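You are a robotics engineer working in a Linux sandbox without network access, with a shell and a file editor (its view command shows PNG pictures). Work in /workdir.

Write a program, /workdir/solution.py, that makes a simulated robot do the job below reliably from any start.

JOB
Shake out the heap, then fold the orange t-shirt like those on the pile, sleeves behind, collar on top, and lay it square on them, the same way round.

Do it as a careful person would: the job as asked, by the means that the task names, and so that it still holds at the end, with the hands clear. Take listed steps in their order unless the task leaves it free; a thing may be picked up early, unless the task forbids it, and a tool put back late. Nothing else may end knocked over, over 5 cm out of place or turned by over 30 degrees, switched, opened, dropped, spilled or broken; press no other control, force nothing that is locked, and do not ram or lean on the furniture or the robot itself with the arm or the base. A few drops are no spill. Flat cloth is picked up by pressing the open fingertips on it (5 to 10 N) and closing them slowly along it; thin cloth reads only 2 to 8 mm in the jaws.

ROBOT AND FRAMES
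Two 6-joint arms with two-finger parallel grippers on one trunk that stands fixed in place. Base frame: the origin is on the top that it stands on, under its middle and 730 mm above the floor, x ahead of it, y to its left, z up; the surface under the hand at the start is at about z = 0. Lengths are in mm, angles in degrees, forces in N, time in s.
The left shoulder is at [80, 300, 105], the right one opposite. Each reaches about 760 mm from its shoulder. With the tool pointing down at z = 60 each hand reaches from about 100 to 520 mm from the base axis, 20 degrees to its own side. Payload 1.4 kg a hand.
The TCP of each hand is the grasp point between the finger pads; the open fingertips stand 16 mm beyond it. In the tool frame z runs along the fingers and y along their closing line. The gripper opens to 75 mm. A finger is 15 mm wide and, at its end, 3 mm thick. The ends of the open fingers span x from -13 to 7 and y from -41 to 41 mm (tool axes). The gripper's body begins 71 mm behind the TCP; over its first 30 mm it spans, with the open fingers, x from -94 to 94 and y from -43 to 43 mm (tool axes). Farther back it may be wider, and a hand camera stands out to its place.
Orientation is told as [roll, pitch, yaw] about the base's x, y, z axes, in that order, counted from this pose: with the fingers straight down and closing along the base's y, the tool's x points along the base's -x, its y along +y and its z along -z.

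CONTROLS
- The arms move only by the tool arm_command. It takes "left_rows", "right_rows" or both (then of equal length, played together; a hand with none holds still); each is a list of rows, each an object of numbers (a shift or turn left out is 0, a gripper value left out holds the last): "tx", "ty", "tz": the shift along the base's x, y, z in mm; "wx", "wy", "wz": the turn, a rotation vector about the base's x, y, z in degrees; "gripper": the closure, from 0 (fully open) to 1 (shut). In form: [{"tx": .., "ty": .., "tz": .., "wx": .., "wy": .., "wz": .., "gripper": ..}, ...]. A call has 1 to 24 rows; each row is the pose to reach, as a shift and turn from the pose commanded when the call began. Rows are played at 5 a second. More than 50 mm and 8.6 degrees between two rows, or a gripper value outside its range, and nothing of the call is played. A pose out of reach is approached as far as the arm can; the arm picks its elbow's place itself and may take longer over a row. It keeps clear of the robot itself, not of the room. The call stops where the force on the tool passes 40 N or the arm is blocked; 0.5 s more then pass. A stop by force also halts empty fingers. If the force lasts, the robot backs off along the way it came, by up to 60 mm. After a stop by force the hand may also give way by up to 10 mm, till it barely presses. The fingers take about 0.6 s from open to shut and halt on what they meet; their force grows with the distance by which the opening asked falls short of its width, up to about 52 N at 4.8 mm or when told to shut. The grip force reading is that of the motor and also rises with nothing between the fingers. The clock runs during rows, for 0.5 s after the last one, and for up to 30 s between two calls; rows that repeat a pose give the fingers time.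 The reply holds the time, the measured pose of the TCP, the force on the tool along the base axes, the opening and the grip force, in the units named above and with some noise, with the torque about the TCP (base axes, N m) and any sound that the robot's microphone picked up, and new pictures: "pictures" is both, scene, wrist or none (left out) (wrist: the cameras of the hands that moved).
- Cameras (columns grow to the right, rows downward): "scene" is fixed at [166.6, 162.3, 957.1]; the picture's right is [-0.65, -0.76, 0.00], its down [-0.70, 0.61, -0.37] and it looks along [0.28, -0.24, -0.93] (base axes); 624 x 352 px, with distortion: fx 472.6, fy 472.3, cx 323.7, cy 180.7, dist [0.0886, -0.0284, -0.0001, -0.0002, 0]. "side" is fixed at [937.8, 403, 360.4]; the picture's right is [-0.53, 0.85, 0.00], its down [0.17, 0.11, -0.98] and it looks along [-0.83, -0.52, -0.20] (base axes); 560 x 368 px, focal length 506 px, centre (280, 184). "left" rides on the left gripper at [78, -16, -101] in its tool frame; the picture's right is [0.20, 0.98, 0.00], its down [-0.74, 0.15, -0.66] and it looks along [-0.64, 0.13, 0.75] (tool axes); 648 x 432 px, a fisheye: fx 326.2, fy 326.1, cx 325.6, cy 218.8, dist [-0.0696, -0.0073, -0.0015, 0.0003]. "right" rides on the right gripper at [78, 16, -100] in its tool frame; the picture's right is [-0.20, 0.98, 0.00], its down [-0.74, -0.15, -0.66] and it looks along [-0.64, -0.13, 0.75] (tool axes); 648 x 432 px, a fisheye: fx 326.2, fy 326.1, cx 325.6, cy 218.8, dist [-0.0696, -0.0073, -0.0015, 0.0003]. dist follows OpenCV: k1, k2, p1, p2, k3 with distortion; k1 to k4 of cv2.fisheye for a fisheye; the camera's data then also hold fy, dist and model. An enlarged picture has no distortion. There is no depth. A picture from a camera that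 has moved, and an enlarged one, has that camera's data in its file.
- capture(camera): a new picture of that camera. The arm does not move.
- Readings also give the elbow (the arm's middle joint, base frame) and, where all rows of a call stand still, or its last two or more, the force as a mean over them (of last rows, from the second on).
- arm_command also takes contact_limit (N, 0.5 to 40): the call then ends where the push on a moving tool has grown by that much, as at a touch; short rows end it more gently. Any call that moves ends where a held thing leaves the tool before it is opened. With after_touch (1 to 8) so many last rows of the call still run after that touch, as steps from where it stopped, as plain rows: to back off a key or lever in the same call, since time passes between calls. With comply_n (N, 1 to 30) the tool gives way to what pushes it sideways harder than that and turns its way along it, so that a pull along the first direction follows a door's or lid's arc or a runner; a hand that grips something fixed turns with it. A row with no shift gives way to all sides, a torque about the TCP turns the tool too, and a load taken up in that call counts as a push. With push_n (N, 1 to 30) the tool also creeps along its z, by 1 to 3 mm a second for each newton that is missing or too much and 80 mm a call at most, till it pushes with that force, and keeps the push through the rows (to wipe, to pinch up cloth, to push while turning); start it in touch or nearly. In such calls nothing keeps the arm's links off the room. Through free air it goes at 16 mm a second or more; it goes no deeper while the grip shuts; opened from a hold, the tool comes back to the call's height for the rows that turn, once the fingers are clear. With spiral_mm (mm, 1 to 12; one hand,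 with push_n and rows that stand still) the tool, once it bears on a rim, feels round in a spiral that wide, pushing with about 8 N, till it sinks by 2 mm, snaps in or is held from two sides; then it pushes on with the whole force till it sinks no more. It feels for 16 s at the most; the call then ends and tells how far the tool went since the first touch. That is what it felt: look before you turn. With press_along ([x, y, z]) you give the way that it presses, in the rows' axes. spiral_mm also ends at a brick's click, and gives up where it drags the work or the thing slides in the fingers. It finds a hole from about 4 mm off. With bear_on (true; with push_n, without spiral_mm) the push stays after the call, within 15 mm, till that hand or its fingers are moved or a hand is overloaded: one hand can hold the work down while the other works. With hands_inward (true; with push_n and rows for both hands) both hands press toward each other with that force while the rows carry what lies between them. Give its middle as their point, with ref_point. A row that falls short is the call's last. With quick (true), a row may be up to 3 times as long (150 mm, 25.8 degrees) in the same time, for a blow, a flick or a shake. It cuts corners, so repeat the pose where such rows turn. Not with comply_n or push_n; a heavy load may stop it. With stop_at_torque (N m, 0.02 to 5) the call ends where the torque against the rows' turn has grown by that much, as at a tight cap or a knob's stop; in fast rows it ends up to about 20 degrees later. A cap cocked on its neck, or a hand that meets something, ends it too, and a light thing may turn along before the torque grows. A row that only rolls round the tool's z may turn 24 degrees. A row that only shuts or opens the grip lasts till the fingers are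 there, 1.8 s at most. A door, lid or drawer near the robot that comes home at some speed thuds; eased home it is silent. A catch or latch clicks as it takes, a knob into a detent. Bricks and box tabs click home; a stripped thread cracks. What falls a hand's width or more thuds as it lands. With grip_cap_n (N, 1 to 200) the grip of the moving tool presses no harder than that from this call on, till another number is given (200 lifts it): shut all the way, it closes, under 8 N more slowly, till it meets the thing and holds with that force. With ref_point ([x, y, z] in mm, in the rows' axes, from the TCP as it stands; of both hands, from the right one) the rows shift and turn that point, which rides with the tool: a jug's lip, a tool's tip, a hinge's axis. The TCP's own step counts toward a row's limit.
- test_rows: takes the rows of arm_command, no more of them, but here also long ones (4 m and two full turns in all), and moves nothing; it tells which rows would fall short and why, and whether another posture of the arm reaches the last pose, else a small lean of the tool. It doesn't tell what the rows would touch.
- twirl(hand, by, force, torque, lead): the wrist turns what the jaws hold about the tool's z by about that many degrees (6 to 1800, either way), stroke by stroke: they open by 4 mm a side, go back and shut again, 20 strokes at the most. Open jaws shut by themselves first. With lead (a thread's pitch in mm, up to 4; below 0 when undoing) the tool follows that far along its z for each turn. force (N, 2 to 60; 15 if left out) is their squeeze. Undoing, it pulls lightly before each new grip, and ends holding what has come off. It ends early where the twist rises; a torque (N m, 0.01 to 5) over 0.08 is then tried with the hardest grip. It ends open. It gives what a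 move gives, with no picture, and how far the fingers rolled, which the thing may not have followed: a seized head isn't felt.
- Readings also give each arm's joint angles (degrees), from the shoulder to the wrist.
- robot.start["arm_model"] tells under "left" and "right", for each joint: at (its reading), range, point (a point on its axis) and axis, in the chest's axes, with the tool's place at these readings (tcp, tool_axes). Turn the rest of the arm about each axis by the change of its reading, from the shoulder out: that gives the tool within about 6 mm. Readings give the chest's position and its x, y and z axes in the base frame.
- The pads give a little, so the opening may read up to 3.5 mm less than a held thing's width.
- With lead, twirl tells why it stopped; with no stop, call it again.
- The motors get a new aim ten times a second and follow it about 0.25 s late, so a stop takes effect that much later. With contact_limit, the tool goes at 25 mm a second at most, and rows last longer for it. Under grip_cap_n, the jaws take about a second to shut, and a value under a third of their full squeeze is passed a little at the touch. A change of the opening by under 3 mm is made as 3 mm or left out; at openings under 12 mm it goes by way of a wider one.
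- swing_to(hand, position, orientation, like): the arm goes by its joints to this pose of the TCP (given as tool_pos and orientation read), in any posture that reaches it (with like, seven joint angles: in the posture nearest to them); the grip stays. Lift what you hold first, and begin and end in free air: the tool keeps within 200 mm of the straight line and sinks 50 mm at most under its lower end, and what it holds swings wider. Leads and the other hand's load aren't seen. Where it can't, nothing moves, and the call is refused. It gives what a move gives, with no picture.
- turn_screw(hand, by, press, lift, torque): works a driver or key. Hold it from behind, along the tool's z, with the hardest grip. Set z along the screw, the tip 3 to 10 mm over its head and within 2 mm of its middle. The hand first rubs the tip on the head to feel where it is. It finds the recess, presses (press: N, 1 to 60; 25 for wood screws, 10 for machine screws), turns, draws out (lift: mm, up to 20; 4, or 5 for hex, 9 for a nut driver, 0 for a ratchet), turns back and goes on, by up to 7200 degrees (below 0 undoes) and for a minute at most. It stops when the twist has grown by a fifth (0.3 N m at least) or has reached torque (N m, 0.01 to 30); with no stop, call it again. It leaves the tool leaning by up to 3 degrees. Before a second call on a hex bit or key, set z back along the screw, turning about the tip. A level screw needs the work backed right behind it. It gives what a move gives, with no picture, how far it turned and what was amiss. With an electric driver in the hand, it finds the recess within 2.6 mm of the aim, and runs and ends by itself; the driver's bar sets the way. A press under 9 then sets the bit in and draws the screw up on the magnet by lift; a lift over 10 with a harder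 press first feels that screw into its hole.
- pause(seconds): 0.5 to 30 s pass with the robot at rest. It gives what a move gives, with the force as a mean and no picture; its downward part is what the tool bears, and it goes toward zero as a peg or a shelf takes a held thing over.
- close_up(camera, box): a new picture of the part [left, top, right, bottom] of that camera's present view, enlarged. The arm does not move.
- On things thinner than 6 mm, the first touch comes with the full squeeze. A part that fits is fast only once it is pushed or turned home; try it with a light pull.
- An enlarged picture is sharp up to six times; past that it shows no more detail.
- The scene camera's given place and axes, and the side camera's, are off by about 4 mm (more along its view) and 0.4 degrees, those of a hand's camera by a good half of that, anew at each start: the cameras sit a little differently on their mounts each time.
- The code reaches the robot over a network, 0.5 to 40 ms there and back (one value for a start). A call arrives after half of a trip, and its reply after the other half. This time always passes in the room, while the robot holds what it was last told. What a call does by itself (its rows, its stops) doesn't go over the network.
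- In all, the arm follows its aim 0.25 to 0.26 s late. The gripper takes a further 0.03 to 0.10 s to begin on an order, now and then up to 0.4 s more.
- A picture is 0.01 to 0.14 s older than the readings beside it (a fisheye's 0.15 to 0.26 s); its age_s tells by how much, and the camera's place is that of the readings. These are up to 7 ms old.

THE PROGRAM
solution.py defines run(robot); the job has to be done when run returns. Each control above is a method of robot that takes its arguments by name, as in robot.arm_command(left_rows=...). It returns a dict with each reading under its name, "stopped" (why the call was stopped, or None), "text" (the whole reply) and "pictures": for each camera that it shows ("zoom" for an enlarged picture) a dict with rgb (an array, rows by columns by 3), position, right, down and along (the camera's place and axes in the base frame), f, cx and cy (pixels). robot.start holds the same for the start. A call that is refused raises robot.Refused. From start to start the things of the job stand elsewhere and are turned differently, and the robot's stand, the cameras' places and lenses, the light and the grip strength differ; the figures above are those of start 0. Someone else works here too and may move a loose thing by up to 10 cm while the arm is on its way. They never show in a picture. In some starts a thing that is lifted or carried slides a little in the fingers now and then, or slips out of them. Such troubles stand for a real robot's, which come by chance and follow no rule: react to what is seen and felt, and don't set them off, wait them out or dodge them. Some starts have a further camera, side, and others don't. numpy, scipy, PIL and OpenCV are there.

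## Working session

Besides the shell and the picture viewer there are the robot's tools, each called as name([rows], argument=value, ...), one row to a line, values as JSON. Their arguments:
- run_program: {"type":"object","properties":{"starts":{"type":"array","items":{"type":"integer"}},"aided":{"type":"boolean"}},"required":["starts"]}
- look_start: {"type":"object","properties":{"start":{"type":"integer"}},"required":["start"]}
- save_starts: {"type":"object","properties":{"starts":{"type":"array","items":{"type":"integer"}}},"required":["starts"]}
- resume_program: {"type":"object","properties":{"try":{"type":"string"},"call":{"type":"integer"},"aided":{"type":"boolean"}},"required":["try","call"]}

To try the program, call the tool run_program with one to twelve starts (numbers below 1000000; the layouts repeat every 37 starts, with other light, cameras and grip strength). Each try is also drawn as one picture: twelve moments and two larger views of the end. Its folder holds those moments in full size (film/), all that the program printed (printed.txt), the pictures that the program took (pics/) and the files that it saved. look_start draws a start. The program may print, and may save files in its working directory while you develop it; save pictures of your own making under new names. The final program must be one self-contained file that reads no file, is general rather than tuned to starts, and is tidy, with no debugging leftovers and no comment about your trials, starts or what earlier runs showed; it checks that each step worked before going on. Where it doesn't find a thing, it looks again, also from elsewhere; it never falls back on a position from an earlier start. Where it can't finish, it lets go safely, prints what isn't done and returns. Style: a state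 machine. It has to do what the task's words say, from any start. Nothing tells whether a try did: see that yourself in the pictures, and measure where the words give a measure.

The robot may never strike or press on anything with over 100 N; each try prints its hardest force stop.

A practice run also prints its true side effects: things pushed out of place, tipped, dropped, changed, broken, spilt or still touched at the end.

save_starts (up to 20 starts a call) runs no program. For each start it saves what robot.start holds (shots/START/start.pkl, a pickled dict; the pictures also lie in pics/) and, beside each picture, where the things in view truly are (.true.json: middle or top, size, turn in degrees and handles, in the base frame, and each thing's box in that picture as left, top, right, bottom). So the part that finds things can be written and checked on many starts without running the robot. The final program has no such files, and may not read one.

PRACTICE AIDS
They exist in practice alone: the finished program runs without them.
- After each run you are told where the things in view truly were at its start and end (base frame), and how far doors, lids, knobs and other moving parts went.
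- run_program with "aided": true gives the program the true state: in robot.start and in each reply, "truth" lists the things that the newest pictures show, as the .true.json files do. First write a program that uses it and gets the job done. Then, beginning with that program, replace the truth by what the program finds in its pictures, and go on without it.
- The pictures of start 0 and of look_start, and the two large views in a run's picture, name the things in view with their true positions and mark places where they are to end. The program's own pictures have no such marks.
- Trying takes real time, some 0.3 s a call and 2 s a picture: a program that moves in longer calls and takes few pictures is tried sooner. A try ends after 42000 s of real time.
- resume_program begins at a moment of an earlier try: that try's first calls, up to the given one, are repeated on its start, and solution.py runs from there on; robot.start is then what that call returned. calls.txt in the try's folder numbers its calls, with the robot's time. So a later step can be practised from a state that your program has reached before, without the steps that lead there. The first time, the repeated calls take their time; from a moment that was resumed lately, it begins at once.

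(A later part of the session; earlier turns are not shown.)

```bash
cd /workdir; cat dev/src/e_hold.py dev/src/f_spread.py
```

```text
# ---------------------------------------------------------------- planning how a hand is held

FINGERTIP = np.array([-3.0, 0.0, 16.0])
HOVER = 115.0
ARMS_APART = 14.0
SHOULDER_LIFT = np.array([0.0, 20.0, 0.0, 0.0, 0.0, 0.0])
# The attitudes to choose from: a twist, a lean that keeps both fingertips level, and a roll that does not.
ATTITUDE_TICKS = np.arange(-180.0, 180.0, 15.0), np.arange(-100.0, 101.0, 10.0), np.arange(-90.0, 91.0, 15.0)
TWIST, LEAN, ROLL = (ticks.ravel() for ticks in np.meshgrid(*ATTITUDE_TICKS, indexing="ij"))
ATTITUDES = turn(2, TWIST) @ Rotation.from_rotvec(np.c_[ROLL, LEAN, 0 * ROLL], degrees=True).as_matrix() @ FINGERS_DOWN
CHANGE_COSTS = [(wrap(ticks[:, None] - ticks) / scale) ** 2 for ticks, scale in zip(ATTITUDE_TICKS, (15.0, 36.0, 36.0))]


@dataclass
class Stroke:
    """What one hand does: it pinches at the first point of a way, and lets go at the last."""
    way: np.ndarray             # places of the fingertips
    across: np.ndarray          # heading of the line in which the fingers should close, for all points or for each
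    leeway: float = 90.0        # by how much that heading may be off at the pinch
    slant: np.ndarray = 0.0     # how far the fingers point along that heading instead of down
    opening: float = 45.0
    wipe: np.ndarray = 0.0      # shift of the opened fingers before they rise
    press: float = 7.0          # in newtons
    smooths: bool = False       # whether the fingers also press as they open, to spread what they have gathered
    pinches: bool = True        # if not, the way begins where the hand is
    lets_go: bool = True

    def stations(self):
        """The way with two places of approach and three of retreat, and the wanted turn of the hand at each."""
        first, last = self.way[0], self.way[-1] + self.wipe
        approach = [at_height(first, max(HOVER, first[2] + 80.0)), first + 36.0 * UP] if self.pinches else [first] * 2
        retreat = [last + 30.0 * UP, at_height(last, max(HOVER, last[2] + 60.0))] if self.lets_go else [last] * 2
        across, slant = (np.pad(np.broadcast_to(v, len(self.way)), (2, 3), "edge") for v in (self.across, self.slant))
        return np.vstack([approach, self.way, last, retreat]), turn(2, across) @ turn(1, -slant)


class Route:
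    """All postures in which a hand can pass the stations of a stroke, and the cheapest chain of them."""

    def __init__(self, hands, hand, stroke):
        self.stroke, self.arm = stroke, hands.rig.arms[hand]
        tips, turns = stroke.stations()
        axes = turns[:, None] @ ATTITUDES
        self.choices = self.arm.joints(tips[:, None] - axes @ FINGERTIP, axes)
        self.reached = ~np.isnan(self.choices[..., 0])
        self.choice_balls = self.arm.balls(self.choices[self.reached]).astype(np.float32)
        self.stiffness = 60.0 / np.clip(norm(np.diff(tips, axis=0)), 15.0, 90.0)
        deviation, tilt = np.abs(wrap(TWIST - 90.0, 180.0)), np.hypot(LEAN, ROLL)
        wishes = np.tile((tilt / 120.0) ** 2, (len(tips), 1))
        wishes[-4] += stroke.lets_go * ((tilt / 25.0) ** 2 + (deviation / 50.0) ** 2)
        if stroke.pinches:
            uneven = np.abs(axes[2, :, 2, 1]) > abs(turns[2, 2, 0]) + 0.02
            allowed = ~uneven & (np.abs(ROLL) < 20.0) & (tilt < 55.0) & (deviation <= stroke.leeway)
            wishes[2] = np.where(allowed, (deviation / 30.0) ** 2 + (LEAN / 25.0) ** 2 + (ROLL / 10.0) ** 2, np.inf)
        else:
            wishes[2] = 200.0 * ((axes[2] - self.arm.pose(hands.rig.aim[hand])[1]) ** 2).sum((1, 2))
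        leeway = hands.leeway(self.arm, self.choice_balls)
        self.costs = np.where(self.reached, wishes, np.inf)
        self.costs[self.reached] += np.where(leeway > 0.0, np.maximum(18.0 - leeway, 0.0) / 25.0, np.inf)
        self.choose(self.costs)

    def choose(self, costs):
        totals = costs.reshape(-1, *map(len, ATTITUDE_TICKS)).copy()
        for i, stiffness in enumerate(self.stiffness):
            onward = totals[i]
            for changes in CHANGE_COSTS:
                onward = (onward[..., None] + stiffness * changes[:, None, None]).min(0)
            totals[i + 1] += onward
        chain, self.cost = [totals[-1].argmin()], totals[-1].min()
        for total, stiffness in zip(totals[-2::-1], self.stiffness[::-1]):
            changes = sum(np.ix_(*(c[i] for c, i in zip(CHANGE_COSTS, np.unravel_index(chain[0], total.shape)))))
            chain.insert(0, (total + stiffness * changes).argmin())
        self.postures = self.choices[np.arange(len(chain)), chain]
        self.balls = self.arm.balls(self.postures)

    def avoid(self, other_balls, softness):
        """Choose anew, keeping away from the other arm as it stands at each station."""
        parts = np.split(self.choice_balls, np.cumsum(self.reached.sum(1))[:-1])
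        gaps = np.concatenate([arms_gap(part, other) for part, other in zip(parts, other_balls)])
        costs = self.costs.copy()
        costs[self.reached] += (np.maximum(2.0 * ARMS_APART - gaps, 0.0) / softness) ** 2
        self.choose(costs)

    def is_sound(self):
        """Whether the hand also stays on its way, and clear of the robot, between the stations."""
        postures = dense(self.postures, 2)
        places = self.arm.pose(postures)[0]
        return norm(places - dense(places[::2], 2)).max() < 35.0 and own_gap(self.arm.balls(postures)).min() > 15.0


def cost_of(plan):
    return sum(route.cost for route in plan.values())


# ---------------------------------------------------------------- pinching and carrying

class Hands:
    """Plans and makes strokes, with one hand or with both in step. A plan gives the route for each hand."""

    def __init__(self, rig, table):
        self.rig, self.table = rig, table
        self.misses = 0     # setbacks in a row; they make the next try differ

    def leeway(self, arm, balls):
        """How much more room an arm has than it needs from itself, the mast and what is on the table."""
        hand = balls[..., WRIST_AND_PALM, :]
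        over = hand[..., 2] - BALL_RADII[WRIST_AND_PALM] - self.table.grid.sample(self.table.heights, hand)
        return np.minimum(over.min(-1) - 5.0, own_gap(balls) - 20.0)

    def plan(self, strokes):
        """A plan for these strokes with which the arms stay apart; None if there is none."""
        if any(np.isnan(stroke.way).any() for stroke in strokes.values()):
            return None
        if any(len(s.way) > 1 and s.pinches for s in strokes.values()):
            pinches = {h: replace(s, way=s.way[:1], across=np.ravel(s.across)[0], slant=np.ravel(s.slant)[0],
                                  wipe=0.0, lets_go=False) for h, s in strokes.items()}
            if not self.plan(pinches):
                return None
        routes = {hand: Route(self, hand, stroke) for hand, stroke in strokes.items()}
        if np.isinf(cost_of(routes)):
            return None
        plans = (self.keep_apart({hand: copy.copy(routes[hand]) for hand in order}) for order in itertools.permutations(routes))
        return min(filter(None, plans), key=cost_of, default=None)

    def keep_apart(self, plan):
        """Let the arms give way to each other in turn, ever more firmly; gives the plan if that succeeds."""
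        parked = np.tile(PARK, (max(len(route.postures) for route in plan.values()), 1))

        def balls(hand, steps):
            return self.rig.arms[hand].balls(dense(plan[hand].postures if hand in plan else parked, steps))

        needed = ARMS_APART + 5.0 * min(self.misses, 2)
        for softness, hand in itertools.product((40.0, 20.0, 10.0, 4.0), plan):
            if arms_gap(balls("left", 2), balls("right", 2)).min() < needed + 4.0:
                plan[hand].avoid(balls(OTHER[hand], 1), softness)
        apart = arms_gap(balls("left", 2), balls("right", 2)).min() > needed
        return plan if apart and all(route.is_sound() for route in plan.values()) else None

    def plan_either(self, *strokes):
        """The best plan for one hand to make the first of these strokes that can be made."""
        for stroke in strokes:
            plans = list(filter(None, (self.plan({hand: stroke}) for hand in HANDS)))
            if plans:
                return min(plans, key=cost_of)
        return None

    def tip(self, hand):
        p, axes = self.rig.arms[hand].pose(self.rig.aim[hand])
        return p + axes @ FINGERTIP

    def plan_onward(self, ways, across=0.0, **manner):
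        """A plan to go on along these ways from where the hands are."""
        return self.plan({hand: Stroke(np.vstack([self.tip(hand), way]), across, pinches=False, **manner)
                          for hand, way in ways.items()})

    def bear_down(self, plan, station, shares):
        """Press at a station while the jaws go through these shares of their opening."""
        for i, share in enumerate(shares):
            # The press changes from row to row, since a row that only works the jaws would wait for them.
            extra = 3.0 * min(self.misses, 1) + i % 2
            aims = {h: [r.arm.pressing(r.postures[station], r.stroke.press + extra)] for h, r in plan.items()}
            self.rig.lead(aims, CREEP, {h: share * r.stroke.opening for h, r in plan.items()})
        self.rig.flush()

    def pinch(self, plan):
        """Press the open fingertips on the cloth and close them."""
        self.rig.travel({**dict.fromkeys(HANDS, PARK), **{h: r.postures[0] for h, r in plan.items()}},
                        {h: r.stroke.opening for h, r in plan.items()})
        self.rig.stay()
        self.advance(plan, slice(1, 2), STEADY)
        self.advance(plan, slice(2, 3), CREEP)
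        self.bear_down(plan, 2, (1.0, 1.0, 0.84, 0.68, 0.52, 0.36, 0.2, 0.0))
        self.advance(plan, slice(2, 3), STEADY)
        self.check_hold(plan)

    def advance(self, plan, part, pace):
        self.rig.lead({hand: route.postures[part] for hand, route in plan.items()}, pace)

    def check_hold(self, plan):
        self.rig.flush()
        if any(self.rig.width(hand) < HELD_WIDTH for hand in plan):
            raise Setback("a hand is empty")

    def let_go(self, plan):
        if any(route.stroke.smooths for route in plan.values()):
            self.bear_down(plan, -4, [0.0, 0.0, *np.linspace(0.2, 1.0, 7), 1.0])
        else:
            self.rig.stay(2, {hand: self.rig.width(hand) + 24.0 for hand in plan})
        self.advance(plan, slice(-3, -1), GENTLE)
        self.advance(plan, slice(-1, None), STEADY)
        if self.cloth_clings():
            raise Setback("the shirt clings to a finger")

    def cloth_clings(self):
        """Shut the jaws, which should be empty, and tell whether they meet cloth."""
        self.rig.stay(1, dict.fromkeys(HANDS, 0.0))
        self.rig.flush()
        return any(self.rig.width(hand) >= HELD_WIDTH for hand in HANDS)

    def carry(self, plan, pace, landing=0):
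        """Follow the way and let go; the cloth is given time to hang still before so many last points."""
        self.advance(plan, slice(3, -3 - landing), pace)
        if landing:
            self.rig.stay(7)
            self.advance(plan, slice(-3 - landing, -3), pace)
        self.check_hold(plan)
        self.let_go(plan)

    def shift_to(self, heights):
        """Queue a move of these hands straight up or down to these heights; tells whether they can go there."""
        ways = {hand: np.linspace(self.tip(hand), at_height(self.tip(hand), z), 6)[1:] for hand, z in heights.items()}
        if plan := self.plan_onward(ways, lets_go=False):
            self.advance(plan, slice(3, -3), GENTLE)
        return bool(plan)

    def set_down(self):
        """From any state: lower what a hand still holds, open, rise and park."""
        places = {hand: self.tip(hand) for hand in HANDS}
        if any(self.rig.opening[hand] == 0 and self.rig.width(hand) >= HELD_WIDTH for hand in HANDS):
            floors = {hand: self.table.grid.sample(self.table.heights, places[hand]) + 25.0 for hand in HANDS}
            with suppress(Setback):
                self.shift_to({hand: min(places[hand][2], floors[hand]) for hand in HANDS})
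                self.rig.flush()
        for opening, height in ((40.0, HOVER + 20.0), (JAWS, 250.0), (JAWS, 350.0)):
            self.rig.stay(3, dict.fromkeys(HANDS, opening))
            if not self.shift_to({hand: max(self.tip(hand)[2], height) for hand in HANDS}):
                self.rig.lead({h: [self.rig.aim[h] - SHOULDER_LIFT * (self.tip(h)[2] < HOVER)] for h in HANDS}, GENTLE)
            if not self.cloth_clings():
                break
        self.rig.park()


# ---------------------------------------------------------------- shaking out

SHAKE_HEIGHT, HANG_HEIGHT = 490.0, 425.0


@dataclass
class Lane:
    """A strip of table along which the hanging shirt is drawn toward the robot."""
    end: np.ndarray
    bearing: float
    run: float

    def place(self, hand, span, out, z):
        along = heading(self.bearing)
        return at_height(self.end + np.multiply.outer(out, along) + NOMINAL[hand].side * span / 2 * left_of(along), z)


def footprint(lengths, half_width, weight):
    """Where laid cloth will lie: how far out from the held edge, how far aside, and how much it matters."""
    return [[out, aside, weight] for out in lengths for aside in (-half_width, 0.0, half_width)]


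LOOSE_SHAPE = np.array(footprint((0, 120, 250), 150.0, 1.0) + footprint([340], 60.0, 0.3))
FLAT_SHAPE = np.array(footprint((0, 70, 140, 355), 150.0, 1.5) + footprint([392], 60.0, 0.8)
                      + footprint((230, 300), 232.0, 1.2) + footprint([330], 195.0, 0.8))
EDGE_SHAPE = np.array(footprint([-15], 155.0, 4.0) + footprint((100, 200), 150.0, 0.5))


def rate_edges(table, bearings, shape, step):
    """Places and bearings for a held edge, each with a cost for what the cloth would lie on."""
    ends = Grid([[90.0, -390.0], [330.0, 390.0]], 0.0, step).spots
    ends, bearings = np.repeat(ends, len(bearings), 0), np.tile(bearings, len(ends))
    spots = ends[:, None] + shape[:, :1] * heading(bearings)[:, None] + shape[:, 1:2] * heading(bearings + 90)[:, None]
    lack = np.maximum((45.0 - table.clearance) / 25.0, (20.0 - table.inland) / 25.0).clip(min=0.0)
    return ends, bearings, table.grid.sample(lack, spots) ** 2 @ shape[:, 2]


def find_lanes(table, span, shape):
    """Lanes, best first, for cloth of this shape that is held by this span."""
    ends, bearings, costs = rate_edges(table, np.linspace(-48.0, 48.0, 17), shape, 10.0)
    along, aside, runs = heading(bearings), heading(bearings + 90), np.full(len(ends), 450.0)
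    for arm in NOMINAL.values():
        hand = ends + arm.side * span / 2 * aside
        offset = hand - arm.foot[:2]
        cramped = [150 - norm(offset), 135 - norm(hand), 45 - table.grid.sample(table.room, hand)]
        edge = ends[:, None] + np.linspace(-135, 135, 7)[:, None] * aside[:, None]
        for distance in (norm(edge - arm.foot[:2]).min(1), norm(edge).min(1)):
            cramped += [150 - distance, 0.3 * (180 - distance)]
        costs += (np.maximum(cramped, 0.0) ** 2).sum(0) / 50.0
        reach = np.sqrt(np.maximum(665.0 ** 2 - (offset * aside).sum(1) ** 2, 0))
        runs = np.minimum(runs, reach - (offset * along).sum(1))
        shoulder = norm(ends + 360.0 * along + arm.side * 66.0 * aside - arm.foot[:2])
        costs += (np.maximum(shoulder - 560.0, 0.0) / 70.0) ** 2 + (np.maximum(shoulder - 635.0, 0.0) / 8.0) ** 2
    costs += ((450.0 - runs) / 25.0) ** 2 + (bearings / 60.0) ** 2
    for lane in table.awkward_lanes:
        costs += 5.0 * np.exp(-(norm(ends - lane.end) / 40.0) ** 2 - ((bearings - lane.bearing) / 12.0) ** 2)
    for _ in range(4):
        i = costs.argmin()
        yield Lane(ends[i], bearings[i], runs[i])
        costs[(norm(ends - ends[i]) < 25) & (np.abs(bearings - bearings[i]) < 20)] = np.inf


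def lay_down(lane, hand, span):
    share = np.linspace(1.0, 0.0, 9)
    return lane.place(hand, span, lane.run * share, 10.0 + (HANG_HEIGHT - 10.0) * share ** 1.25)


def facing_of(points):
    """The bearing square to the line between the left hand's point and the right hand's."""
    return wrap(angle(points[0] - points[1]) - 90.0)


def abreast(points, middles, facings, span, toe_in=0.0, **manner):
    """Strokes for both hands, which start at these points and then keep this span about a common way.

    The lines in which the hands close are turned toward each other by toe_in.
    """
    aside = at_height(np.reshape(span, (-1, 1)) / 2 * heading(facings + 90.0), 0.0)
    manner.setdefault("wipe", at_height(-22.0 * heading(facings[-1]), 2.0))
    return {hand: Stroke(np.vstack([point, (middles + side * aside)[1:]]), facings - side * toe_in, **manner)
            for hand, side, point in zip(HANDS, (1, -1), points)}


def plan_spread(hands, points, span, shape):
    """A plan to take the shirt at two points (left hand, right hand), lift it over a lane and lay it along it."""
    share, middle, apart = np.linspace(0.0, 1.0, 7), np.mean(points, 0)[:2], norm(points[0] - points[1])
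    for lane in find_lanes(hands.table, span, shape):
        lift = at_height(between([middle, lane.place("left", 0.0, 0.6 * lane.run, 0.0)[:2]], share),
                         between([points[:, 2].max() + 70.0, SHAKE_HEIGHT], share ** 0.7))
        middles = np.vstack([at_height(middle, 0.0), lift, lay_down(lane, "left", 0.0)])
        facings = np.pad(between([facing_of(points), lane.bearing], share), (1, 9), "edge")
        spans = np.r_[apart, apart - 16.0 * share, [span] * 9]
        plan = hands.plan(abreast(points, middles, facings, spans))
        if plan:
            return plan, lane
    return None


def plan_swap(hands, points):
    """A plan to lay the held edge down with one end behind the other, so that the hands can change places."""
    ends, bearings, costs = rate_edges(hands.table, [-90.0, -80.0, -70.0, 70.0, 80.0, 90.0], EDGE_SHAPE, 15.0)
    span, middle = min(norm(points[0] - points[1]), 260.0), np.mean(points, 0)[:2]
    for i in np.argsort(costs + (norm(ends - [310.0, 0.0]) / 40.0) ** 2)[:60:3]:
        along = heading(bearings[i])
        keys = [[*middle, 70.0, facing_of(points)], [*ends[i] + 110.0 * along + [60.0, 0.0], 450.0, bearings[i] / 2],
                [*ends[i] + 170.0 * along, 220.0, bearings[i]], [*ends[i], 10.0, bearings[i]]]
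        way = np.vstack([[*middle, 0.0, facing_of(points)], dense(keys, 5)])
        eased = np.interp(np.arange(len(way)), [0, 2], [1.0, 0.0])
        plan = hands.plan(abreast(points, way[:, :3], way[:, 3], span + eased * (norm(points[0] - points[1]) - span)))
        if plan and plan_spread(hands, at_height([plan[h].stroke.way[-1] for h in HANDS[::-1]], 0.0), span, FLAT_SHAPE):
            return plan, Lane(ends[i], bearings[i], 250.0)
    return None


def spread(hands, plan, lane, span, sweep=False):
    """Lift the pinched shirt, draw it taut or to this span, shake it and lay it down."""
    def aloft(width, moves, pace):
        ways = {hand: [lane.place(hand, width, 0.6 * lane.run + out, SHAKE_HEIGHT + up) for out, up in moves] for hand in HANDS}
        onward = hands.plan_onward(ways, lane.bearing, lets_go=False)
        for i in range(len(moves) if onward else 0):
            hands.advance(onward, slice(3 + i, 4 + i), pace)
        return onward

    hands.advance(plan, slice(3, 4), STEADY)
    hands.advance(plan, slice(4, 10), 70.0)
    while True:
        hands.check_hold(plan)
        width = norm(hands.tip("left") - hands.tip("right"))
        pull = (hands.rig.lag("left") - hands.rig.lag("right"))[:2] @ heading(lane.bearing + 90.0)
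        if pull > 24.0 or width > span - 1.0 or not aloft(min(width + 36.0, span), [(0, 0)], STEADY):
            break
    width -= 1.5 * max(pull - 16.0, 0.0)
    aloft(width, [(-50, -80), (40, 0), (-50, -80), (40, 0)], FLICK)
    if sweep:
        aloft(width, [(-120, -30), (-120, -110), (-60, -200), (30, -290), (130, -330), (130, -200), (110, -30)], 70.0)
    for shift, narrowing in itertools.product((0.0, 30.0, 60.0), (0.0, 30.0)):
        moved = replace(lane, end=lane.end + shift * heading(lane.bearing), run=lane.run - 1.5 * shift)
        ways = {hand: lay_down(moved, hand, width - narrowing) for hand in HANDS}
        if onward := hands.plan_onward(ways, lane.bearing, wipe=plan["left"].stroke.wipe):
            plan = onward
            break
    hands.advance(plan, slice(-12, -11), 70.0)
    hands.advance(plan, slice(-11, -3), STEADY)
    hands.check_hold(plan)
    hands.let_go(plan)


def swings(hand, start, end):
    """Ways between two points round a hand's own foot: a wide one, and one that passes inside the mast."""
    foot = NOMINAL[hand].foot[:2]
    ends = np.array([start[:2], end[:2]]) - foot
    for radius in (norm(ends).mean(), 175.0):
        radii = between([norm(ends[0]), radius, radius, norm(ends[1])], np.linspace(0, 3, 9))
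        places = foot + radii[:, None] * heading(np.linspace(*angle(ends), 9))
        yield at_height(places, np.linspace(start[2], end[2], 9))[1:-1]


def plan_fetch(hands, hand, point, lane):
    """A plan to lift the shirt by one point and draw it across the lane, where both hands reach it."""
    foot, middle = NOMINAL[hand].foot[:2], min(0.45 * lane.run, 170.0)
    aloft = foot + unit(point[:2] - foot) * np.clip(norm(point[:2] - foot), 210.0, 450.0)
    raised = np.linspace(point, at_height(aloft, HANG_HEIGHT), 7)
    laid = np.linspace(lane.place(hand, -200.0, middle, SHAKE_HEIGHT), lane.place(hand, 300.0, middle, 25.0), 7)
    for swing in swings(hand, raised[-1], laid[0]):
        way = np.vstack([raised, swing, laid])
        over_table = hands.table.grid.sample(hands.table.inland, way).min() > 20.0
        if plan := over_table and hands.plan({hand: Stroke(way, NOMINAL[hand].bearing(way) + 90.0)}):
            return plan
    return None
```

```bash
cd /workdir; cat dev/src/g_shirt.py dev/src/h_fold.py
```

```text
# ---------------------------------------------------------------- the shirt as seen

def mirrored(half):
    """A line that runs from the right side to the left, given by its left half."""
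    half = np.array(half, float)
    return np.vstack([half[:0:-1] * [1.0, -1.0], half])


class Pattern:
    """A stretch of outline, with the cloth on its left, as points on and beside it and their depths in the cloth."""

    def __init__(self, corners, margin=3.0):
        lengths = np.r_[0.0, np.cumsum(norm(np.diff(corners, axis=0)))]
        line = between(corners, np.interp(np.linspace(0, lengths[-1], 60), lengths, np.arange(len(corners))))
        inward = left_of(unit(np.gradient(line, axis=0)))
        self.points = np.vstack([line - margin * inward, line + 3.0 * inward])
        self.depths = np.repeat([-margin, 3.0], len(line))
        self.turn_step = np.degrees(1.0 / norm(line).mean())


# The flat shirt, counted from the middle of its hem toward the collar.
LENGTH, HALF_WIDTH, WAIST, ARMPIT = 405.0, 152.0, 190.0, 225.0
# The strip that is left when the sides are folded in: half its width at the ends and at the waist.
HALF_STRIP, HALF_WAIST, TAPER = 69.0, 77.0, 0.06
HEM_END = Pattern(mirrored([[0, 0], [0, HALF_WIDTH - 3], [130, HALF_WIDTH]])[::-1], 20.0)
COLLAR_END = Pattern(mirrored([[0, 0], [2, 30], [13, 53], [-1, 78]]))


class Sight:
    """The outline of the largest thing in a mask of a mosaic."""

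    def __init__(self, mosaic, mask):
        self.mosaic, self.grid = mosaic, mosaic.grid
        self.outline = self.grid.outline(opened(closed(mask, 3), 1))
        if self.outline is None or len(self.outline) < 120:
            raise Setback("a shirt is not where it was")
        self.mask = self.grid.fill(self.outline)
        self.depth = depth_in(self.mask, self.grid.step)
        self.points = self.grid.points[self.mask]
        self.area = len(self.points) * self.grid.step ** 2
        in_view = depth_in(np.pad(self.mosaic.seen[1:-1, 1:-1], 1), self.grid.step)
        self.whole = (self.grid.sample(in_view, self.outline) < 4.0).sum() < 30

    def within(self, tip, radius=36.0):
        """A place for a pinch: the middle of the cloth near a point of the outline."""
        return self.points[norm(self.points - tip) < radius].mean(0)

    def tips(self):
        return cv2.approxPolyDP(cv2.convexHull(self.outline.astype(np.float32)), 22.0, True)[:, 0].astype(float)

    def nearest(self, point):
        return self.outline[norm(self.outline - point).argmin()]

    def tip_near(self, point, outward):
        return self.outline[(self.outline @ unit(outward) - 0.5 * norm(self.outline - point)).argmax()]

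    def reach(self, frame, asides):
        """How far ahead the cloth reaches in a frame, at each of these distances aside; NaN where there is none."""
        u, v = frame.local(self.outline).T
        return np.array([max(u[np.abs(v - aside) < 3.0], default=np.nan) for aside in asides])

    def midline(self, guess, low, high):
        """The frame along the middle of the cloth within a stretch of a guessed frame."""
        stations = np.linspace(low, high, 12)
        middles = (self.reach(guess.turned(90.0), -stations) - self.reach(guess.turned(-90.0), stations)) / 2
        slope, aside = np.polyfit(stations, np.nan_to_num(middles), 1)
        return Frame(guess.place([0.0, aside]), guess.bearing + np.degrees(np.arctan(slope)))

    def find(self, pattern, near=None, slack=np.inf):
        """The frame in which a pattern fits the outline best, and the misfit.

        Near a given frame, straying from it by the slack counts like a mm of misfit.
        """
        def misfits(poses):
            spots = poses[..., None, :2] + pattern.points @ turn(2, -poses[..., 2])[..., :2, :2]
            return np.sqrt(np.minimum((self.grid.sample(self.depth, spots) - pattern.depths) ** 2, 900.0).mean(-1))

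        def costs(poses):
            return np.hypot(misfits(poses), norm(poses - [*near.origin, near.bearing]) / slack if near else 0.0)

        if near:
            origins, bearings = Grid(near.origin, 54.0, 6.0).spots, near.bearing + np.arange(-24, 25, 6)
        else:
            origins, bearings = self.outline[::5], np.arange(0.0, 360.0, 6.0)
        poses = np.c_[np.repeat(origins, len(bearings), 0), np.tile(bearings, len(origins))]
        poses = poses[np.argsort(costs(poses))[:24]]
        moves = np.array(list(itertools.product((0, -1, 1, -2, 2), repeat=3))) * [1.0, 1.0, pattern.turn_step]
        for step in (3.0, 2.0, 1.0, 0.5):
            poses = poses + step * moves[costs(poses[:, None] + step * moves).argmin(1)]
        best = poses[costs(poses).argmin()]
        return Frame(best[:2], wrap(best[2])), misfits(best)

    def shows_print(self):
        """Whether the light print of the shirt's front shows."""
        tint, inner = self.mosaic.tint, self.depth > 8.0
        light = (tint[..., 1] > np.median(tint[inner][:, 1]) + 0.35) & ~is_orange(tint - [0.04, 0.0, 0.0])
        return (light & inner).sum() > 100


def look_at_shirt(eyes, around, z=3.0, colour=is_orange):
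    """Look at the place around these points, and further where the shirt goes on beyond what was seen."""
    around, views, count = np.asarray(around, float)[:, :2], [], 3
    for _ in range(3):
        grid = Grid(around, 30.0, 50.0)
        near = depth_in(grid.fill(cv2.convexHull(around.astype(np.float32))[:, 0]), grid.step) > -30
        views += eyes.look(grid.points[near], count, z)
        mosaic = Mosaic(eyes, views, Grid(around, 150.0, 2.0), z)
        sight = Sight(mosaic, mosaic.mask(colour))
        if sight.whole:
            break
        around, count = sight.outline + 40.0 * unit(sight.outline - sight.points.mean(0)), 2
    return sight


@dataclass
class Body:
    """The outstretched shirt: its frame leads from the middle of the hem to the middle of the collar."""
    sight: Sight
    frame: Frame
    length: float
    collar_misfit: float

    def outermost(self, side, low, high):
        """The point of the outline farthest out on a side (1 left, -1 right) within a stretch, in the body's frame."""
        local = self.frame.local(self.sight.outline)
        return local[np.where((local[:, 0] > low) & (local[:, 0] < high), side * local[:, 1], -np.inf).argmax()]

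    def edges(self, side):
        """How far the cloth reaches to a side, at places from the hem up to the shoulder."""
        return np.array([side * self.outermost(side, u - 4, u + 4)[1] for u in np.linspace(30, self.length - 45, 14)])

    def cuffs(self, low=ARMPIT):
        return np.array([self.outermost(side, low, np.inf) for side in (1, -1)])

    def sleeve_reach(self):
        """How far the shorter of the sleeves stands out from the trunk."""
        return np.abs(self.cuffs()[:, 1]).min() - HALF_WIDTH

    def is_stretched(self):
        return self.collar_misfit < 7.0 and -42.0 < self.length - LENGTH < 32.0

    def is_strip(self):
        left, right = self.edges(1), self.edges(-1)
        even = (left + right).max() < 206.0 and (left + right)[5:9].mean() > 135.0
        return even and np.abs(left - right)[-6:].mean() < 28.0 and self.is_stretched()


def trace_body(sight, guess):
    """The body near a guessed frame, whether its sides are folded in or not."""
    collar, misfit = sight.find(COLLAR_END, guess.ahead(np.nan_to_num(sight.reach(guess, [0.0])[0])), 5.0)
    frame = guess
    for _ in range(2):
        u, v = frame.local(sight.points).T
        hem = np.percentile(u[np.abs(v - np.median(v)) < 60.0], 1) - 4.0
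        band = v[(u > hem + 20.0) & (u < hem + 50.0)]
        edges = np.array([np.percentile(band, 99) + 2.0, 2.0 - np.percentile(band, 1)])
        excess = edges - np.where(edges > (HALF_WIDTH + HALF_STRIP) / 2, HALF_WIDTH, HALF_STRIP)
        origin = frame.place([hem, (excess[0] - excess[1]) / 2])
        frame = Frame(origin, angle(collar.origin - origin))
    return Body(sight, frame, norm(collar.origin - frame.origin), misfit)


@dataclass
class Packet:
    """The folded shirt on the table: its frame leads from the middle of the fold to the collar."""
    sight: Sight
    frame: Frame
    length: float
    width: float

    def is_sound(self):
        square = self.sight.area > 0.78 * self.length * self.width
        return square and 170.0 < self.length < 250.0 and 145.0 < self.width < 215.0 and self.sight.shows_print()


def trace_packet(sight, guess):
    """The packet that lies along a guessed frame."""
    frame = sight.midline(guess, *np.percentile(guess.local(sight.points)[:, 0], [12, 80]))
    low, high = np.percentile(frame.local(sight.points), [0.2, 99.8], axis=0) + [[-1.0], [1.0]]
    return Packet(sight, Frame(frame.place([low[0], (low[1] + high[1]) / 2]), frame.bearing), *(high - low))


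# ---------------------------------------------------------------- the pile

# A folded shirt, counted from its middle; the frame leads from the collar to the fold.
PILE_RIM = PILE_TOP - 11.0
FOLDED_HALF = np.array([114.0, 94.0])
FOLDED = Pattern(mirrored([[107, 0], [105, 83], [-89, 90], [-103, 60], [-112, 50], [-102, 25], [-99, 0]]))
FOLDED_CORNERS = np.array([[105.0, 83.0], [105.0, 83.0], [89.0, 88.0], [89.0, 88.0]])
NECK_OPENING = Grid([[-85.0, -30.0], [-40.0, 30.0]], 0.0, 5.0).points
CORNERS = np.array([[1.0, 1.0], [1.0, -1.0], [-1.0, -1.0], [-1.0, 1.0]])


def find_pile(eyes, around):
    """The frame of the pile's top shirt. Its collar shows in the outline, and by being darker than the chest."""
    sight = look_at_shirt(eyes, around, PILE_RIM, is_blue)
    middle, _, bearing = cv2.minAreaRect(sight.outline.astype(np.float32))

    def doubt(fit):
        neck, chest = (sight.grid.sample(sight.mosaic.tint, fit[0].place(k * NECK_OPENING)).mean() for k in (1, -1))
        return fit[1] + 5.0 * (neck - chest)

    pile, misfit = min((sight.find(FOLDED, Frame(np.array(middle), bearing + a)) for a in (0, 90, 180, 270)), key=doubt)
    if misfit > 7.0:
        raise Setback("the pile is not in plain sight")
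    return pile


def follow_pile(mosaic, pile):
    """Where the pile has gone, if its top shirt shows outside its place from under the orange one; else None."""
    blue = mosaic.mask(is_blue)
    if opened(blue & (np.abs(pile.local(mosaic.grid.points)) > FOLDED_HALF + 14.0).any(-1), 2).sum() < 150:
        return None
    evidence = 1.0 * blue - (mosaic.seen & ~blue & ~mosaic.mask(is_orange))
    spots = pile.place(Grid(CORNERS * FOLDED_HALF, -6.0, 6.0).spots)
    shifts = Grid([0.0, 0.0], 120.0, 5.0).spots
    scores = mosaic.grid.sample(evidence, spots + shifts[:, None]).mean(1) - norm(shifts) / 5000.0
    return Frame(pile.origin + shifts[scores.argmax()], pile.bearing)


class Stacked:
    """The shirt on the pile, measured in the pile's frame. Its edges are counted round from the fold."""

    def __init__(self, sight, pile):
        self.sight, self.pile = sight, pile
        frames, local = [pile.turned(90.0 * i) for i in range(4)], pile.local(sight.outline)
        self.corners = local[(local @ (CORNERS * [[1.0, 1.0], [1.0, 1.0], [0.6, 1.0], [0.6, 1.0]]).T).argmax(0)]
        middles = np.array([frame.local(sight.points.mean(0))[1:] for frame in frames])
        asides = middles + np.outer([56.0, 70.0, 56.0, 70.0], np.linspace(-1.0, 1.0, 11))
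        reaches = np.nan_to_num([sight.reach(frame, row) for frame, row in zip(frames, asides)])
        outermost = np.array([frame.local(sight.outline)[:, 0].max() for frame in frames])
        self.overhang = outermost - np.tile(FOLDED_HALF, 2)
        self.bulges = outermost - np.percentile(reaches, 65, axis=1)
        self.skew = np.degrees(np.mean((reaches[:, 0] - reaches[:, -1]) / np.ptp(asides, axis=1)))
        self.fill = sight.area / np.prod(outermost[:2] + outermost[2:])
        collar, self.collar_misfit = sight.find(COLLAR_END, frames[2].ahead(100.0))
        self.collar_aside = pile.local(collar.origin)[1] - (outermost[1] - outermost[3]) / 2

    def lacks(self):
        """How far each corner would have to be drawn out to its place."""
        reaches = self.corners * CORNERS
        opposite = np.c_[reaches[[3, 2, 1, 0], 0], reaches[[1, 0, 3, 2], 1]]
        return CORNERS * (np.maximum((reaches + opposite) / 2, FOLDED_CORNERS) - reaches).clip(min=0.0)

    def is_folded(self):
        oversize = self.overhang[:2] + self.overhang[2:]
        whole = self.sight.shows_print() and self.collar_misfit < 9.0 and norm(self.lacks()).max() < 85.0
        return whole and oversize.max() < 45.0

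    def flaw(self):
        """The worst departure from a neat shirt that lies square on the pile, as a share of what is allowed."""
        lengths = np.abs([*self.overhang, *(self.overhang[:2] + self.overhang[2:]), self.collar_aside]) / 25.0
        return max(*lengths, *self.bulges / 18.0, abs(self.skew) / 9.0, (1.0 - self.fill) / 0.2,
                   self.collar_misfit / 8.0)


def inspect_pile(eyes, pile):
    """Look down on each edge of the pile, and take the shirt's outline there from that view."""
    corners, outward = pile.place(CORNERS * FOLDED_HALF), heading(pile.bearing + np.arange(0.0, 360.0, 90.0))
    z = PILE_TOP + 8.0
    views = [eyes.look_down(np.linspace(corners[1 - i], corners[-i], 5), outward[i], z) for i in range(4)]
    mosaic = Mosaic(eyes, views, Grid(corners, 150.0, 2.0), z)
    beyond = (mosaic.grid.points - pile.origin) @ outward.T - np.tile(FOLDED_HALF, 2)
    nearest = (np.moveaxis(beyond, -1, 0) - 1000.0 * (mosaic.details == 0)).argmax(0)
    return Stacked(Sight(mosaic, np.choose(nearest, is_orange(mosaic.tints)) & mosaic.seen), pile)


# ---------------------------------------------------------------- folding

def arc(start, end, height):
    phase = np.linspace(0.0, np.pi, 9)
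    share = 0.35 * (1.0 - np.cos(phase)) + 0.3 * phase / np.pi
    return between([start, end], share) + np.outer(height * np.sin(phase), UP)


def next_tuck(body):
    """The point to fold in next, in the body's frame: both sides at the hem, then the sleeves."""
    for stretch, side in itertools.product(((42.0, 50.0), (ARMPIT, np.inf)), (1, -1)):
        tip = body.outermost(side, *stretch)
        if side * tip[1] > HALF_STRIP + 32.0:
            return tip
    return None


def plan_tuck(hands, body, tip):
    """A plan to turn a point of the edge over the fold line. The strip tapers, as its ends widen when they hang."""
    side, beyond = np.sign(tip[1]), tip[0] - WAIST
    inward, line, strokes = -side * heading(body.frame.bearing + 90.0), HALF_WAIST - TAPER * abs(beyond), []
    for inset in np.arange(10.0, 60.0, 8.0) + 4.0 * min(hands.misses, 2):
        start, radius = body.frame.place(tip) + inset * inward, abs(tip[1]) - inset - line
        end = body.frame.place([tip[0] - 2.0 * TAPER * radius * np.sign(beyond), side * max(line - radius + 2.0, 6.0 - HALF_STRIP)])
        if hands.table.grid.sample(hands.table.room, start - 20.0 * inward) > -4.0:
            stroke = Stroke(arc(at_height(start, 2.0), at_height(end, 15.0), max(0.8 * radius, 15.0)), angle(inward),
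                            opening=40.0, wipe=at_height(20.0 * inward, 0.0))
            strokes += [replace(stroke, leeway=30.0, slant=np.linspace(15.0 * (not hands.misses), -25.0, 9)), stroke]
    return hands.plan_either(*strokes[:4])


def plan_double(hands, body):
    """A plan to take the strip by its shoulders and lay them on the hem, which turns it face up."""
    frame, wipe = body.frame, at_height(-30.0 * heading(body.frame.bearing), 3.0)
    for inset, span in itertools.product((14.0, 28.0, 42.0, 56.0, 76.0), (118.0, 134.0)):
        asides = np.array([span, -span]) / 2
        along = body.sight.reach(frame, [52.0, -52.0]).min() - inset - 5.0 * min(hands.misses, 2)
        points = at_height(frame.place(np.c_[[along] * 2, asides]), 3.0)
        end = at_height(frame.place([2.0 * body.length - LENGTH - along + 58.0, 0.0]), 26.0)
        strokes = abreast(points, arc(points.mean(0), end, 160.0 - 0.8 * inset), np.full(9, frame.bearing), span,
                          toe_in=130.0, leeway=45.0, opening=46.0, wipe=wipe)
        if plan := hands.table.grid.sample(hands.table.inland, points).min() > 22.0 and hands.plan(strokes):
            return plan
    return None


# ---------------------------------------------------------------- stacking

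HOLD_BACK, HANGING = 22.0, 180.0    # how far behind its fold the packet is held, and how much then hangs down
# How the held fold is raised off the table and laid down again: ahead and up.
RAISING = HANGING * np.array([[0, 0], [0.06, 0.25], [0.22, 0.56], [0.42, 0.84], [0.5, 1.1], [0.35, 1.6]])
LAYING = HANGING * np.array([[-0.96, 1.45], [-0.96, 1.2], [-0.93, 0.98], [-0.84, 0.83], [-0.67, 0.68], [-0.46, 0.52],
                             [-0.24, 0.36], [-0.07, 0.21], [0.0, 0.11]])


def upright(frame, profile, floor):
    """A way in the upright plane along a frame."""
    return at_height(frame.place(profile * [1.0, 0.0]), floor + profile[:, 1])


def plan_carry(hands, packet, pile):
    """A plan for both hands to take the packet by the ends of its fold and lay it on the pile."""
    sides = [packet.frame.ahead(HOLD_BACK).turned(deg) for deg in (-90.0, 90.0)]
    inset = 12.0 + 4.0 * min(hands.misses, 2)
    points = at_height([side.place([packet.sight.reach(side, [0.0])[0] - inset, 0.0]) for side in sides], 3.0)
    raised = upright(Frame(points.mean(0)[:2], packet.frame.bearing), RAISING, 3.0)
    for leeway, run in itertools.product((15.0, 45.0), HANGING - np.array([0.0, 35.0, 60.0])):
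        laid = upright(pile.ahead(104.0 - HOLD_BACK), np.maximum(LAYING, -run), PILE_TOP)
        way = np.vstack([raised, np.linspace(raised[-1], laid[0], 4)[1:-1], laid])
        facings = np.interp(np.arange(len(way)), [5, 8], [facing_of(points), pile.bearing])
        strokes = abreast(points, way, facings, norm(points[0] - points[1]), toe_in=90.0, slant=10.0, leeway=leeway,
                          opening=50.0)
        for stroke in strokes.values():
            stroke.wipe = at_height(-24.0 * heading(stroke.across[-1]), 0.0)
        if plan := hands.plan(strokes):
            return plan
    return None


def plan_ferry(hands, packet, pile):
    """A plan for one hand to take the packet behind its fold and swing it round its own foot to the pile."""
    hand, plans = min(HANDS, key=lambda h: norm(pile.origin - NOMINAL[h].foot[:2])), []
    raised, laid = upright(packet.frame.ahead(28.0), RAISING, 3.0), upright(pile.ahead(84.0), LAYING, PILE_TOP)
    laid[-1, 2] = PILE_TOP + 8.0
    for swing, rounds in itertools.product(swings(hand, raised[-1], laid[0]), (0.0, 360.0)):
        way = np.vstack([raised, swing, laid])
        turning = (pile.bearing + 180.0 - packet.frame.bearing) % 360.0 - rounds
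        across = packet.frame.bearing + 90.0 + np.interp(np.arange(len(way)), [5, 13], [0.0, turning])
        plans.append(hands.plan({hand: Stroke(way, across, 5.0, opening=JAWS, press=9.0, smooths=True)}))
    return min(filter(None, plans), key=cost_of, default=None)


def plan_tug(hands, stacked):
    """A plan to draw out the corner that falls shortest of its place, or two such; None if none does."""
    lacks, strokes = stacked.lacks(), []
    for i in np.argsort(-norm(lacks))[:(norm(lacks) > max(10.0, 0.5 * norm(lacks).max())).sum()]:
        start, way = stacked.corners[i] - 14.0 * CORNERS[i], stacked.pile.bearing + angle(lacks[i])
        places = stacked.pile.place(np.linspace(start, start + lacks[i], 5))
        strokes.append(Stroke(at_height(places, PILE_TOP + np.array([4.0, 16.0, 20.0, 18.0, 14.0])), way, 45.0,
                              wipe=at_height(10.0 * heading(way), 6.0)))
    both = (hands.plan(dict(zip(HANDS, pair))) for pair in itertools.permutations(strokes[:2], 2))
    return min(filter(None, both), key=cost_of, default=None) or hands.plan_either(*strokes)
```

```bash
cd /workdir; cat dev/src/j_job.py
```

```text
# ---------------------------------------------------------------- the job

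HEM_SPAN = 283.0


class State(Enum):
    SURVEY = "the things have not been found"
    SHAKE_OUT = "the shirt is not shaken out flat"
    FOLD_SIDES = "the shirt's sides are not folded in"
    FOLD_IN_HALF = "the shirt is not folded in half"
    STACK = "the shirt is not on the pile"
    SQUARE_UP = "the shirt does not lie neatly on the pile"
    LEFT_UNTIDY = "the shirt is folded and on the pile, but not neatly"
    DONE = "nothing is left to do"


# How often each state may be gone through.
PATIENCE = {State.SURVEY: 9, State.SHAKE_OUT: 70, State.FOLD_SIDES: 70, State.FOLD_IN_HALF: 14, State.STACK: 12,
            State.SQUARE_UP: 60}


class Hold(Enum):
    """What the shirt was held by when it was last laid down."""
    NONE, TIPS, HEM, HEM_TO_SWAP = range(4)


class Job:
    """The state machine. Each state looks at what the last one left, acts at most once and names the next state."""

    def __init__(self, robot):
        self.rig, self.table = Rig(robot), Table()
        self.eyes, self.hands = Eyes(self.rig), Hands(self.rig, self.table)
        self.visits = dict.fromkeys(State, 0)
        self.around = None          # points round the place where the shirt should be
        self.sight = None           # the last look, if nothing has been touched since
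        self.pile = self.body = None
        self.hold, self.lane, self.held_ends = Hold.NONE, None, None
        self.hem_holds = self.flat_lays = self.tucks = self.tugs = 0    # in a row
        self.rounds = 0

    # The states

    def survey(self):
        views = []
        for hand in HANDS:
            views += self.eyes.survey(hand, jitter=2.0 * (self.visits[State.SURVEY] - 1))
            if calibrate(self.rig, hand, views) < 8:
                raise Setback("a camera does not find the robot's feet")
        self.eyes.learn_colours(views)
        mosaic = self.table.chart(self.eyes, views)
        shirt, pile = (self.table.grid.outline((mosaic.share(colour) > 0.6) & (self.table.inland > 0))
                       for colour in (is_orange, is_blue))
        if shirt is None or pile is None:
            raise Setback("the shirt or the pile is not in sight")
        self.around, self.pile = shirt, find_pile(self.eyes, pile)
        return State.SHAKE_OUT

    def shake_out(self):
        sight = self.look()
        if self.table.has_changed(sight) and self.visits[State.SURVEY] < 4:
            return State.SURVEY
        if self.hold is Hold.HEM_TO_SWAP and self.spread_by_hem(self.held_corners(sight)[::-1]):
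            return State.SHAKE_OUT
        if hem := self.find_hem(sight):
            self.body, self.tucks = trace_body(sight, sight.midline(hem, 30.0, 190.0)), 0
            if self.ready_to_fold():
                return State.FOLD_SIDES
            by_hem = self.hem_holds < (4 if self.body.sleeve_reach() > 24.0 else 2)
            if self.turn_face_down(sight, hem) if by_hem else self.spread_by_sleeves():
                return State.SHAKE_OUT
        if not self.spread_by_tips(sight, self.tip_pairs(sight)):
            self.fetch(sight)
        return State.SHAKE_OUT

    def fold_sides(self):
        self.body = trace_body(self.look(5.0), self.body.frame)
        if not self.body.is_stretched() or self.tucks > 8:
            return State.SHAKE_OUT
        tip = next_tuck(self.body)
        if tip is None:
            return State.FOLD_IN_HALF
        plan = plan_tuck(self.hands, self.body, tip)
        self.hold, self.hem_holds, self.flat_lays = Hold.NONE, 0, 0
        if not plan:
            return State.SHAKE_OUT
        self.tucks += 1
        self.make(plan, GENTLE)
        return State.FOLD_SIDES

    def fold_in_half(self):
        self.body = trace_body(self.look(5.0), self.body.frame)
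        plan = self.body.is_strip() and plan_double(self.hands, self.body)
        if not plan:
            return State.SHAKE_OUT
        self.make(plan, CARRYING)
        self.around = self.body.frame.ahead(WAIST / 2).place(CORNERS * FOLDED_HALF)
        return State.STACK

    def stack(self):
        packet = trace_packet(self.look(10.0), self.body.frame.ahead(WAIST).turned(180.0))
        if not packet.is_sound():
            return State.SHAKE_OUT
        self.look_at_pile()
        plan = plan_carry(self.hands, packet, self.pile) or plan_ferry(self.hands, packet, self.pile)
        if not plan:
            self.table.awkward_lanes.append(self.lane)
            return State.SHAKE_OUT
        self.around = np.vstack([self.around, self.pile.place(CORNERS * FOLDED_HALF)])
        self.make(plan, CARRYING, len(LAYING) - 1)
        self.rounds, self.tugs = self.rounds + 1, 0
        return State.SQUARE_UP

    def square_up(self):
        stacked = inspect_pile(self.eyes, self.pile)
        self.around = stacked.sight.outline
        if moved := follow_pile(stacked.sight.mosaic, self.pile):
            self.pile = moved
        if moved or not stacked.is_folded():
            return State.SHAKE_OUT
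        if plan := stacked.flaw() > 0.76 + 0.03 * self.tugs and self.tugs < 7 and plan_tug(self.hands, stacked):
            self.tugs += 1
            self.make(plan, CREEP)
            return State.SQUARE_UP
        if stacked.flaw() < min(0.84 + 0.06 * self.rounds, 1.0):
            return State.DONE
        can_redo = all(self.visits[state] < 0.8 * limit for state, limit in PATIENCE.items())
        return State.SHAKE_OUT if can_redo else State.LEFT_UNTIDY

    # Their parts

    def look_at_pile(self):
        before, self.pile = self.pile, find_pile(self.eyes, self.pile.place(CORNERS * FOLDED_HALF))
        if norm(self.pile.origin - before.origin) > 30.0:
            self.survey()

    def look(self, z=3.0):
        self.sight = self.sight or look_at_shirt(self.eyes, self.around, z)
        self.around = self.sight.outline
        return self.sight

    def make(self, plan, pace, landing=0):
        self.sight = None
        self.hands.pinch(plan)
        self.hands.carry(plan, pace, landing)

    def find_hem(self, sight):
        """The hem's frame or None. It is expected where it was held or hung lowest; elsewhere it has to fit better."""
        searches = [(None, 6.0)]
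        if self.hold in (Hold.HEM, Hold.TIPS):
            held = Frame(self.held_ends.mean(0), self.lane.bearing)
            searches.insert(0, (held if self.hold is Hold.HEM else held.ahead(300.0).turned(180.0), 10.5))
        for near, tolerance in searches:
            hem, misfit = sight.find(HEM_END, near)
            if misfit < tolerance:
                return hem
        return None

    def ready_to_fold(self):
        body = self.body
        trunk = body.frame.place(Grid([[20.0, -125.0], [body.length - 50.0, 125.0]], 0.0, 10.0).points)
        flat = body.is_stretched() and body.sight.grid.sample(body.sight.depth, trunk).min() > -8.0
        if not flat or body.sight.shows_print():
            return False
        self.flat_lays += 1
        if body.sleeve_reach() < 24.0 / self.flat_lays or body.length < LENGTH - 8.0 - 8.0 * self.flat_lays:
            return False
        clear = self.table.grid.sample(self.table.room, trunk).min() > 0.0
        tucks = (plan_tuck(self.hands, body, cuff) for cuff in body.cuffs())
        if clear and plan_double(self.hands, body) and all(tucks):
            return True
        if self.hold is Hold.HEM:
            self.table.awkward_lanes.append(self.lane)
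        return False

    def pinch_place(self, sight, tip, radius=36.0):
        """A place for a pinch near a point of the outline, with the height of what bears it; NaN if that is unsure."""
        point = sight.within(tip, radius)
        on_pile = np.clip(self.pile.local(point), 22.0 - FOLDED_HALF, FOLDED_HALF - 22.0)
        if norm(self.pile.place(on_pile) - point) < 30.0:
            return at_height(self.pile.place(on_pile), PILE_TOP)
        distances = norm(sight.points - point) + 1000.0 * (self.table.grid.sample(self.table.room, sight.points) < 12.0)
        return at_height(sight.points[distances.argmin()], 0.0 if distances.min() < 45.0 else np.nan)

    def held_corners(self, sight):
        outward = unit(self.held_ends - self.held_ends.mean(0)) - 0.6 * heading(self.lane.bearing)
        return np.array([self.pinch_place(sight, sight.tip_near(*pair), 32.0) for pair in zip(self.held_ends, outward)])

    def tip_pairs(self, sight):
        """What hung lowest with each point held before, and then the pairs of tips that lie farthest apart."""
        pairs = sorted(itertools.combinations(sight.tips(), 2), key=lambda pair: -norm(pair[0] - pair[1]))
        if self.hold is not Hold.TIPS:
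            return pairs
        lowest = sight.outline[(sight.outline @ heading(self.lane.bearing)).argmax()]
        return [(lowest, sight.tip_near(end, end - sight.points.mean(0))) for end in self.held_ends] + pairs

    def lay(self, hold, plan, lane, newer_first=HANDS):
        self.sight, self.lane = None, lane
        self.hands.pinch(plan)
        self.hold = Hold.NONE
        self.around = [lane.place(hand, 460.0, out, 0.0)[:2] for hand in HANDS for out in (0.0, 390.0)]
        if hold is Hold.HEM_TO_SWAP:
            self.hands.carry(plan, 60.0)
        else:
            spread(self.hands, plan, lane, HEM_SPAN if hold is Hold.HEM else 520.0, hold is Hold.HEM)
        self.hold, self.held_ends = hold, np.array([self.hands.tip(hand)[:2] for hand in newer_first])

    def turn_face_down(self, sight, hem):
        """Hold the hem so that the shirt comes to lie face down, or else prepare that hold."""
        corners = np.array([self.pinch_place(sight, sight.nearest(hem.place([-5.0, side * 160.0])), 32.0)
                            for side in ((-1, 1) if sight.shows_print() else (1, -1))])
        if self.spread_by_hem(corners):
            return True
        if not sight.shows_print() and self.body.length < LENGTH - 45.0:
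            return self.spread_by_hem(corners[::-1])
        if found := plan_swap(self.hands, corners[::-1]):
            self.hem_holds = 0
            self.lay(Hold.HEM_TO_SWAP, *found)
        return bool(found)

    def spread_by_hem(self, corners):
        if found := self.hands.misses < 3 and plan_spread(self.hands, corners, HEM_SPAN, FLAT_SHAPE):
            self.lay(Hold.HEM, *found)
            self.hem_holds += 1
        return bool(found)

    def spread_by_sleeves(self):
        return self.spread_by_tips(self.body.sight, [self.body.frame.place(self.body.cuffs(ARMPIT + 50.0))])

    def spread_by_tips(self, sight, pairs):
        for pair in pairs[self.hands.misses // 2:][:10]:
            points = np.array([self.pinch_place(sight, tip) for tip in pair])
            order = min((1, -1), key=lambda o: abs(facing_of(points[::o])))
            apart = norm(points[0] - points[1])
            if found := apart > 110.0 and plan_spread(self.hands, points[::order], max(380.0, apart), LOOSE_SHAPE):
                self.hem_holds = 0
                self.lay(Hold.TIPS, *found, HANDS[::order])
                return True
        return False

    def fetch(self, sight):
        lane = next(find_lanes(self.table, 380.0, LOOSE_SHAPE))
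        for tip in self.rig.random.permutation(sight.outline)[:20]:
            point = self.pinch_place(sight, tip, 50.0)
            hand = min(HANDS, key=lambda h: abs(norm(point[:2] - NOMINAL[h].foot[:2]) - 300.0))
            if plan := plan_fetch(self.hands, hand, point, lane):
                self.hold = Hold.NONE
                self.around = np.vstack([self.around, plan[hand].stroke.way[-7:, :2]])
                self.make(plan, 70.0)
                return
        raise Setback("the shirt is out of reach")

    def run(self):
        steps = {State.SURVEY: self.survey, State.SHAKE_OUT: self.shake_out, State.FOLD_SIDES: self.fold_sides,
                 State.FOLD_IN_HALF: self.fold_in_half, State.STACK: self.stack, State.SQUARE_UP: self.square_up}
        state = State.SURVEY
        while self.visits[state] < PATIENCE.get(state, 0):
            self.visits[state] += 1
            try:
                state = steps[state]()
                self.hands.misses = 0
            except Setback as setback:
                print(f"Looking again, because {setback}.")
                self.sight = None
                with suppress(Setback):
                    self.hands.set_down()
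                self.hands.misses += 1
        with suppress(Setback):
            self.rig.park()
        if state is not State.DONE:
            print(f"Not done: {state.value}.")


def run(robot):
    Job(robot).run()
```

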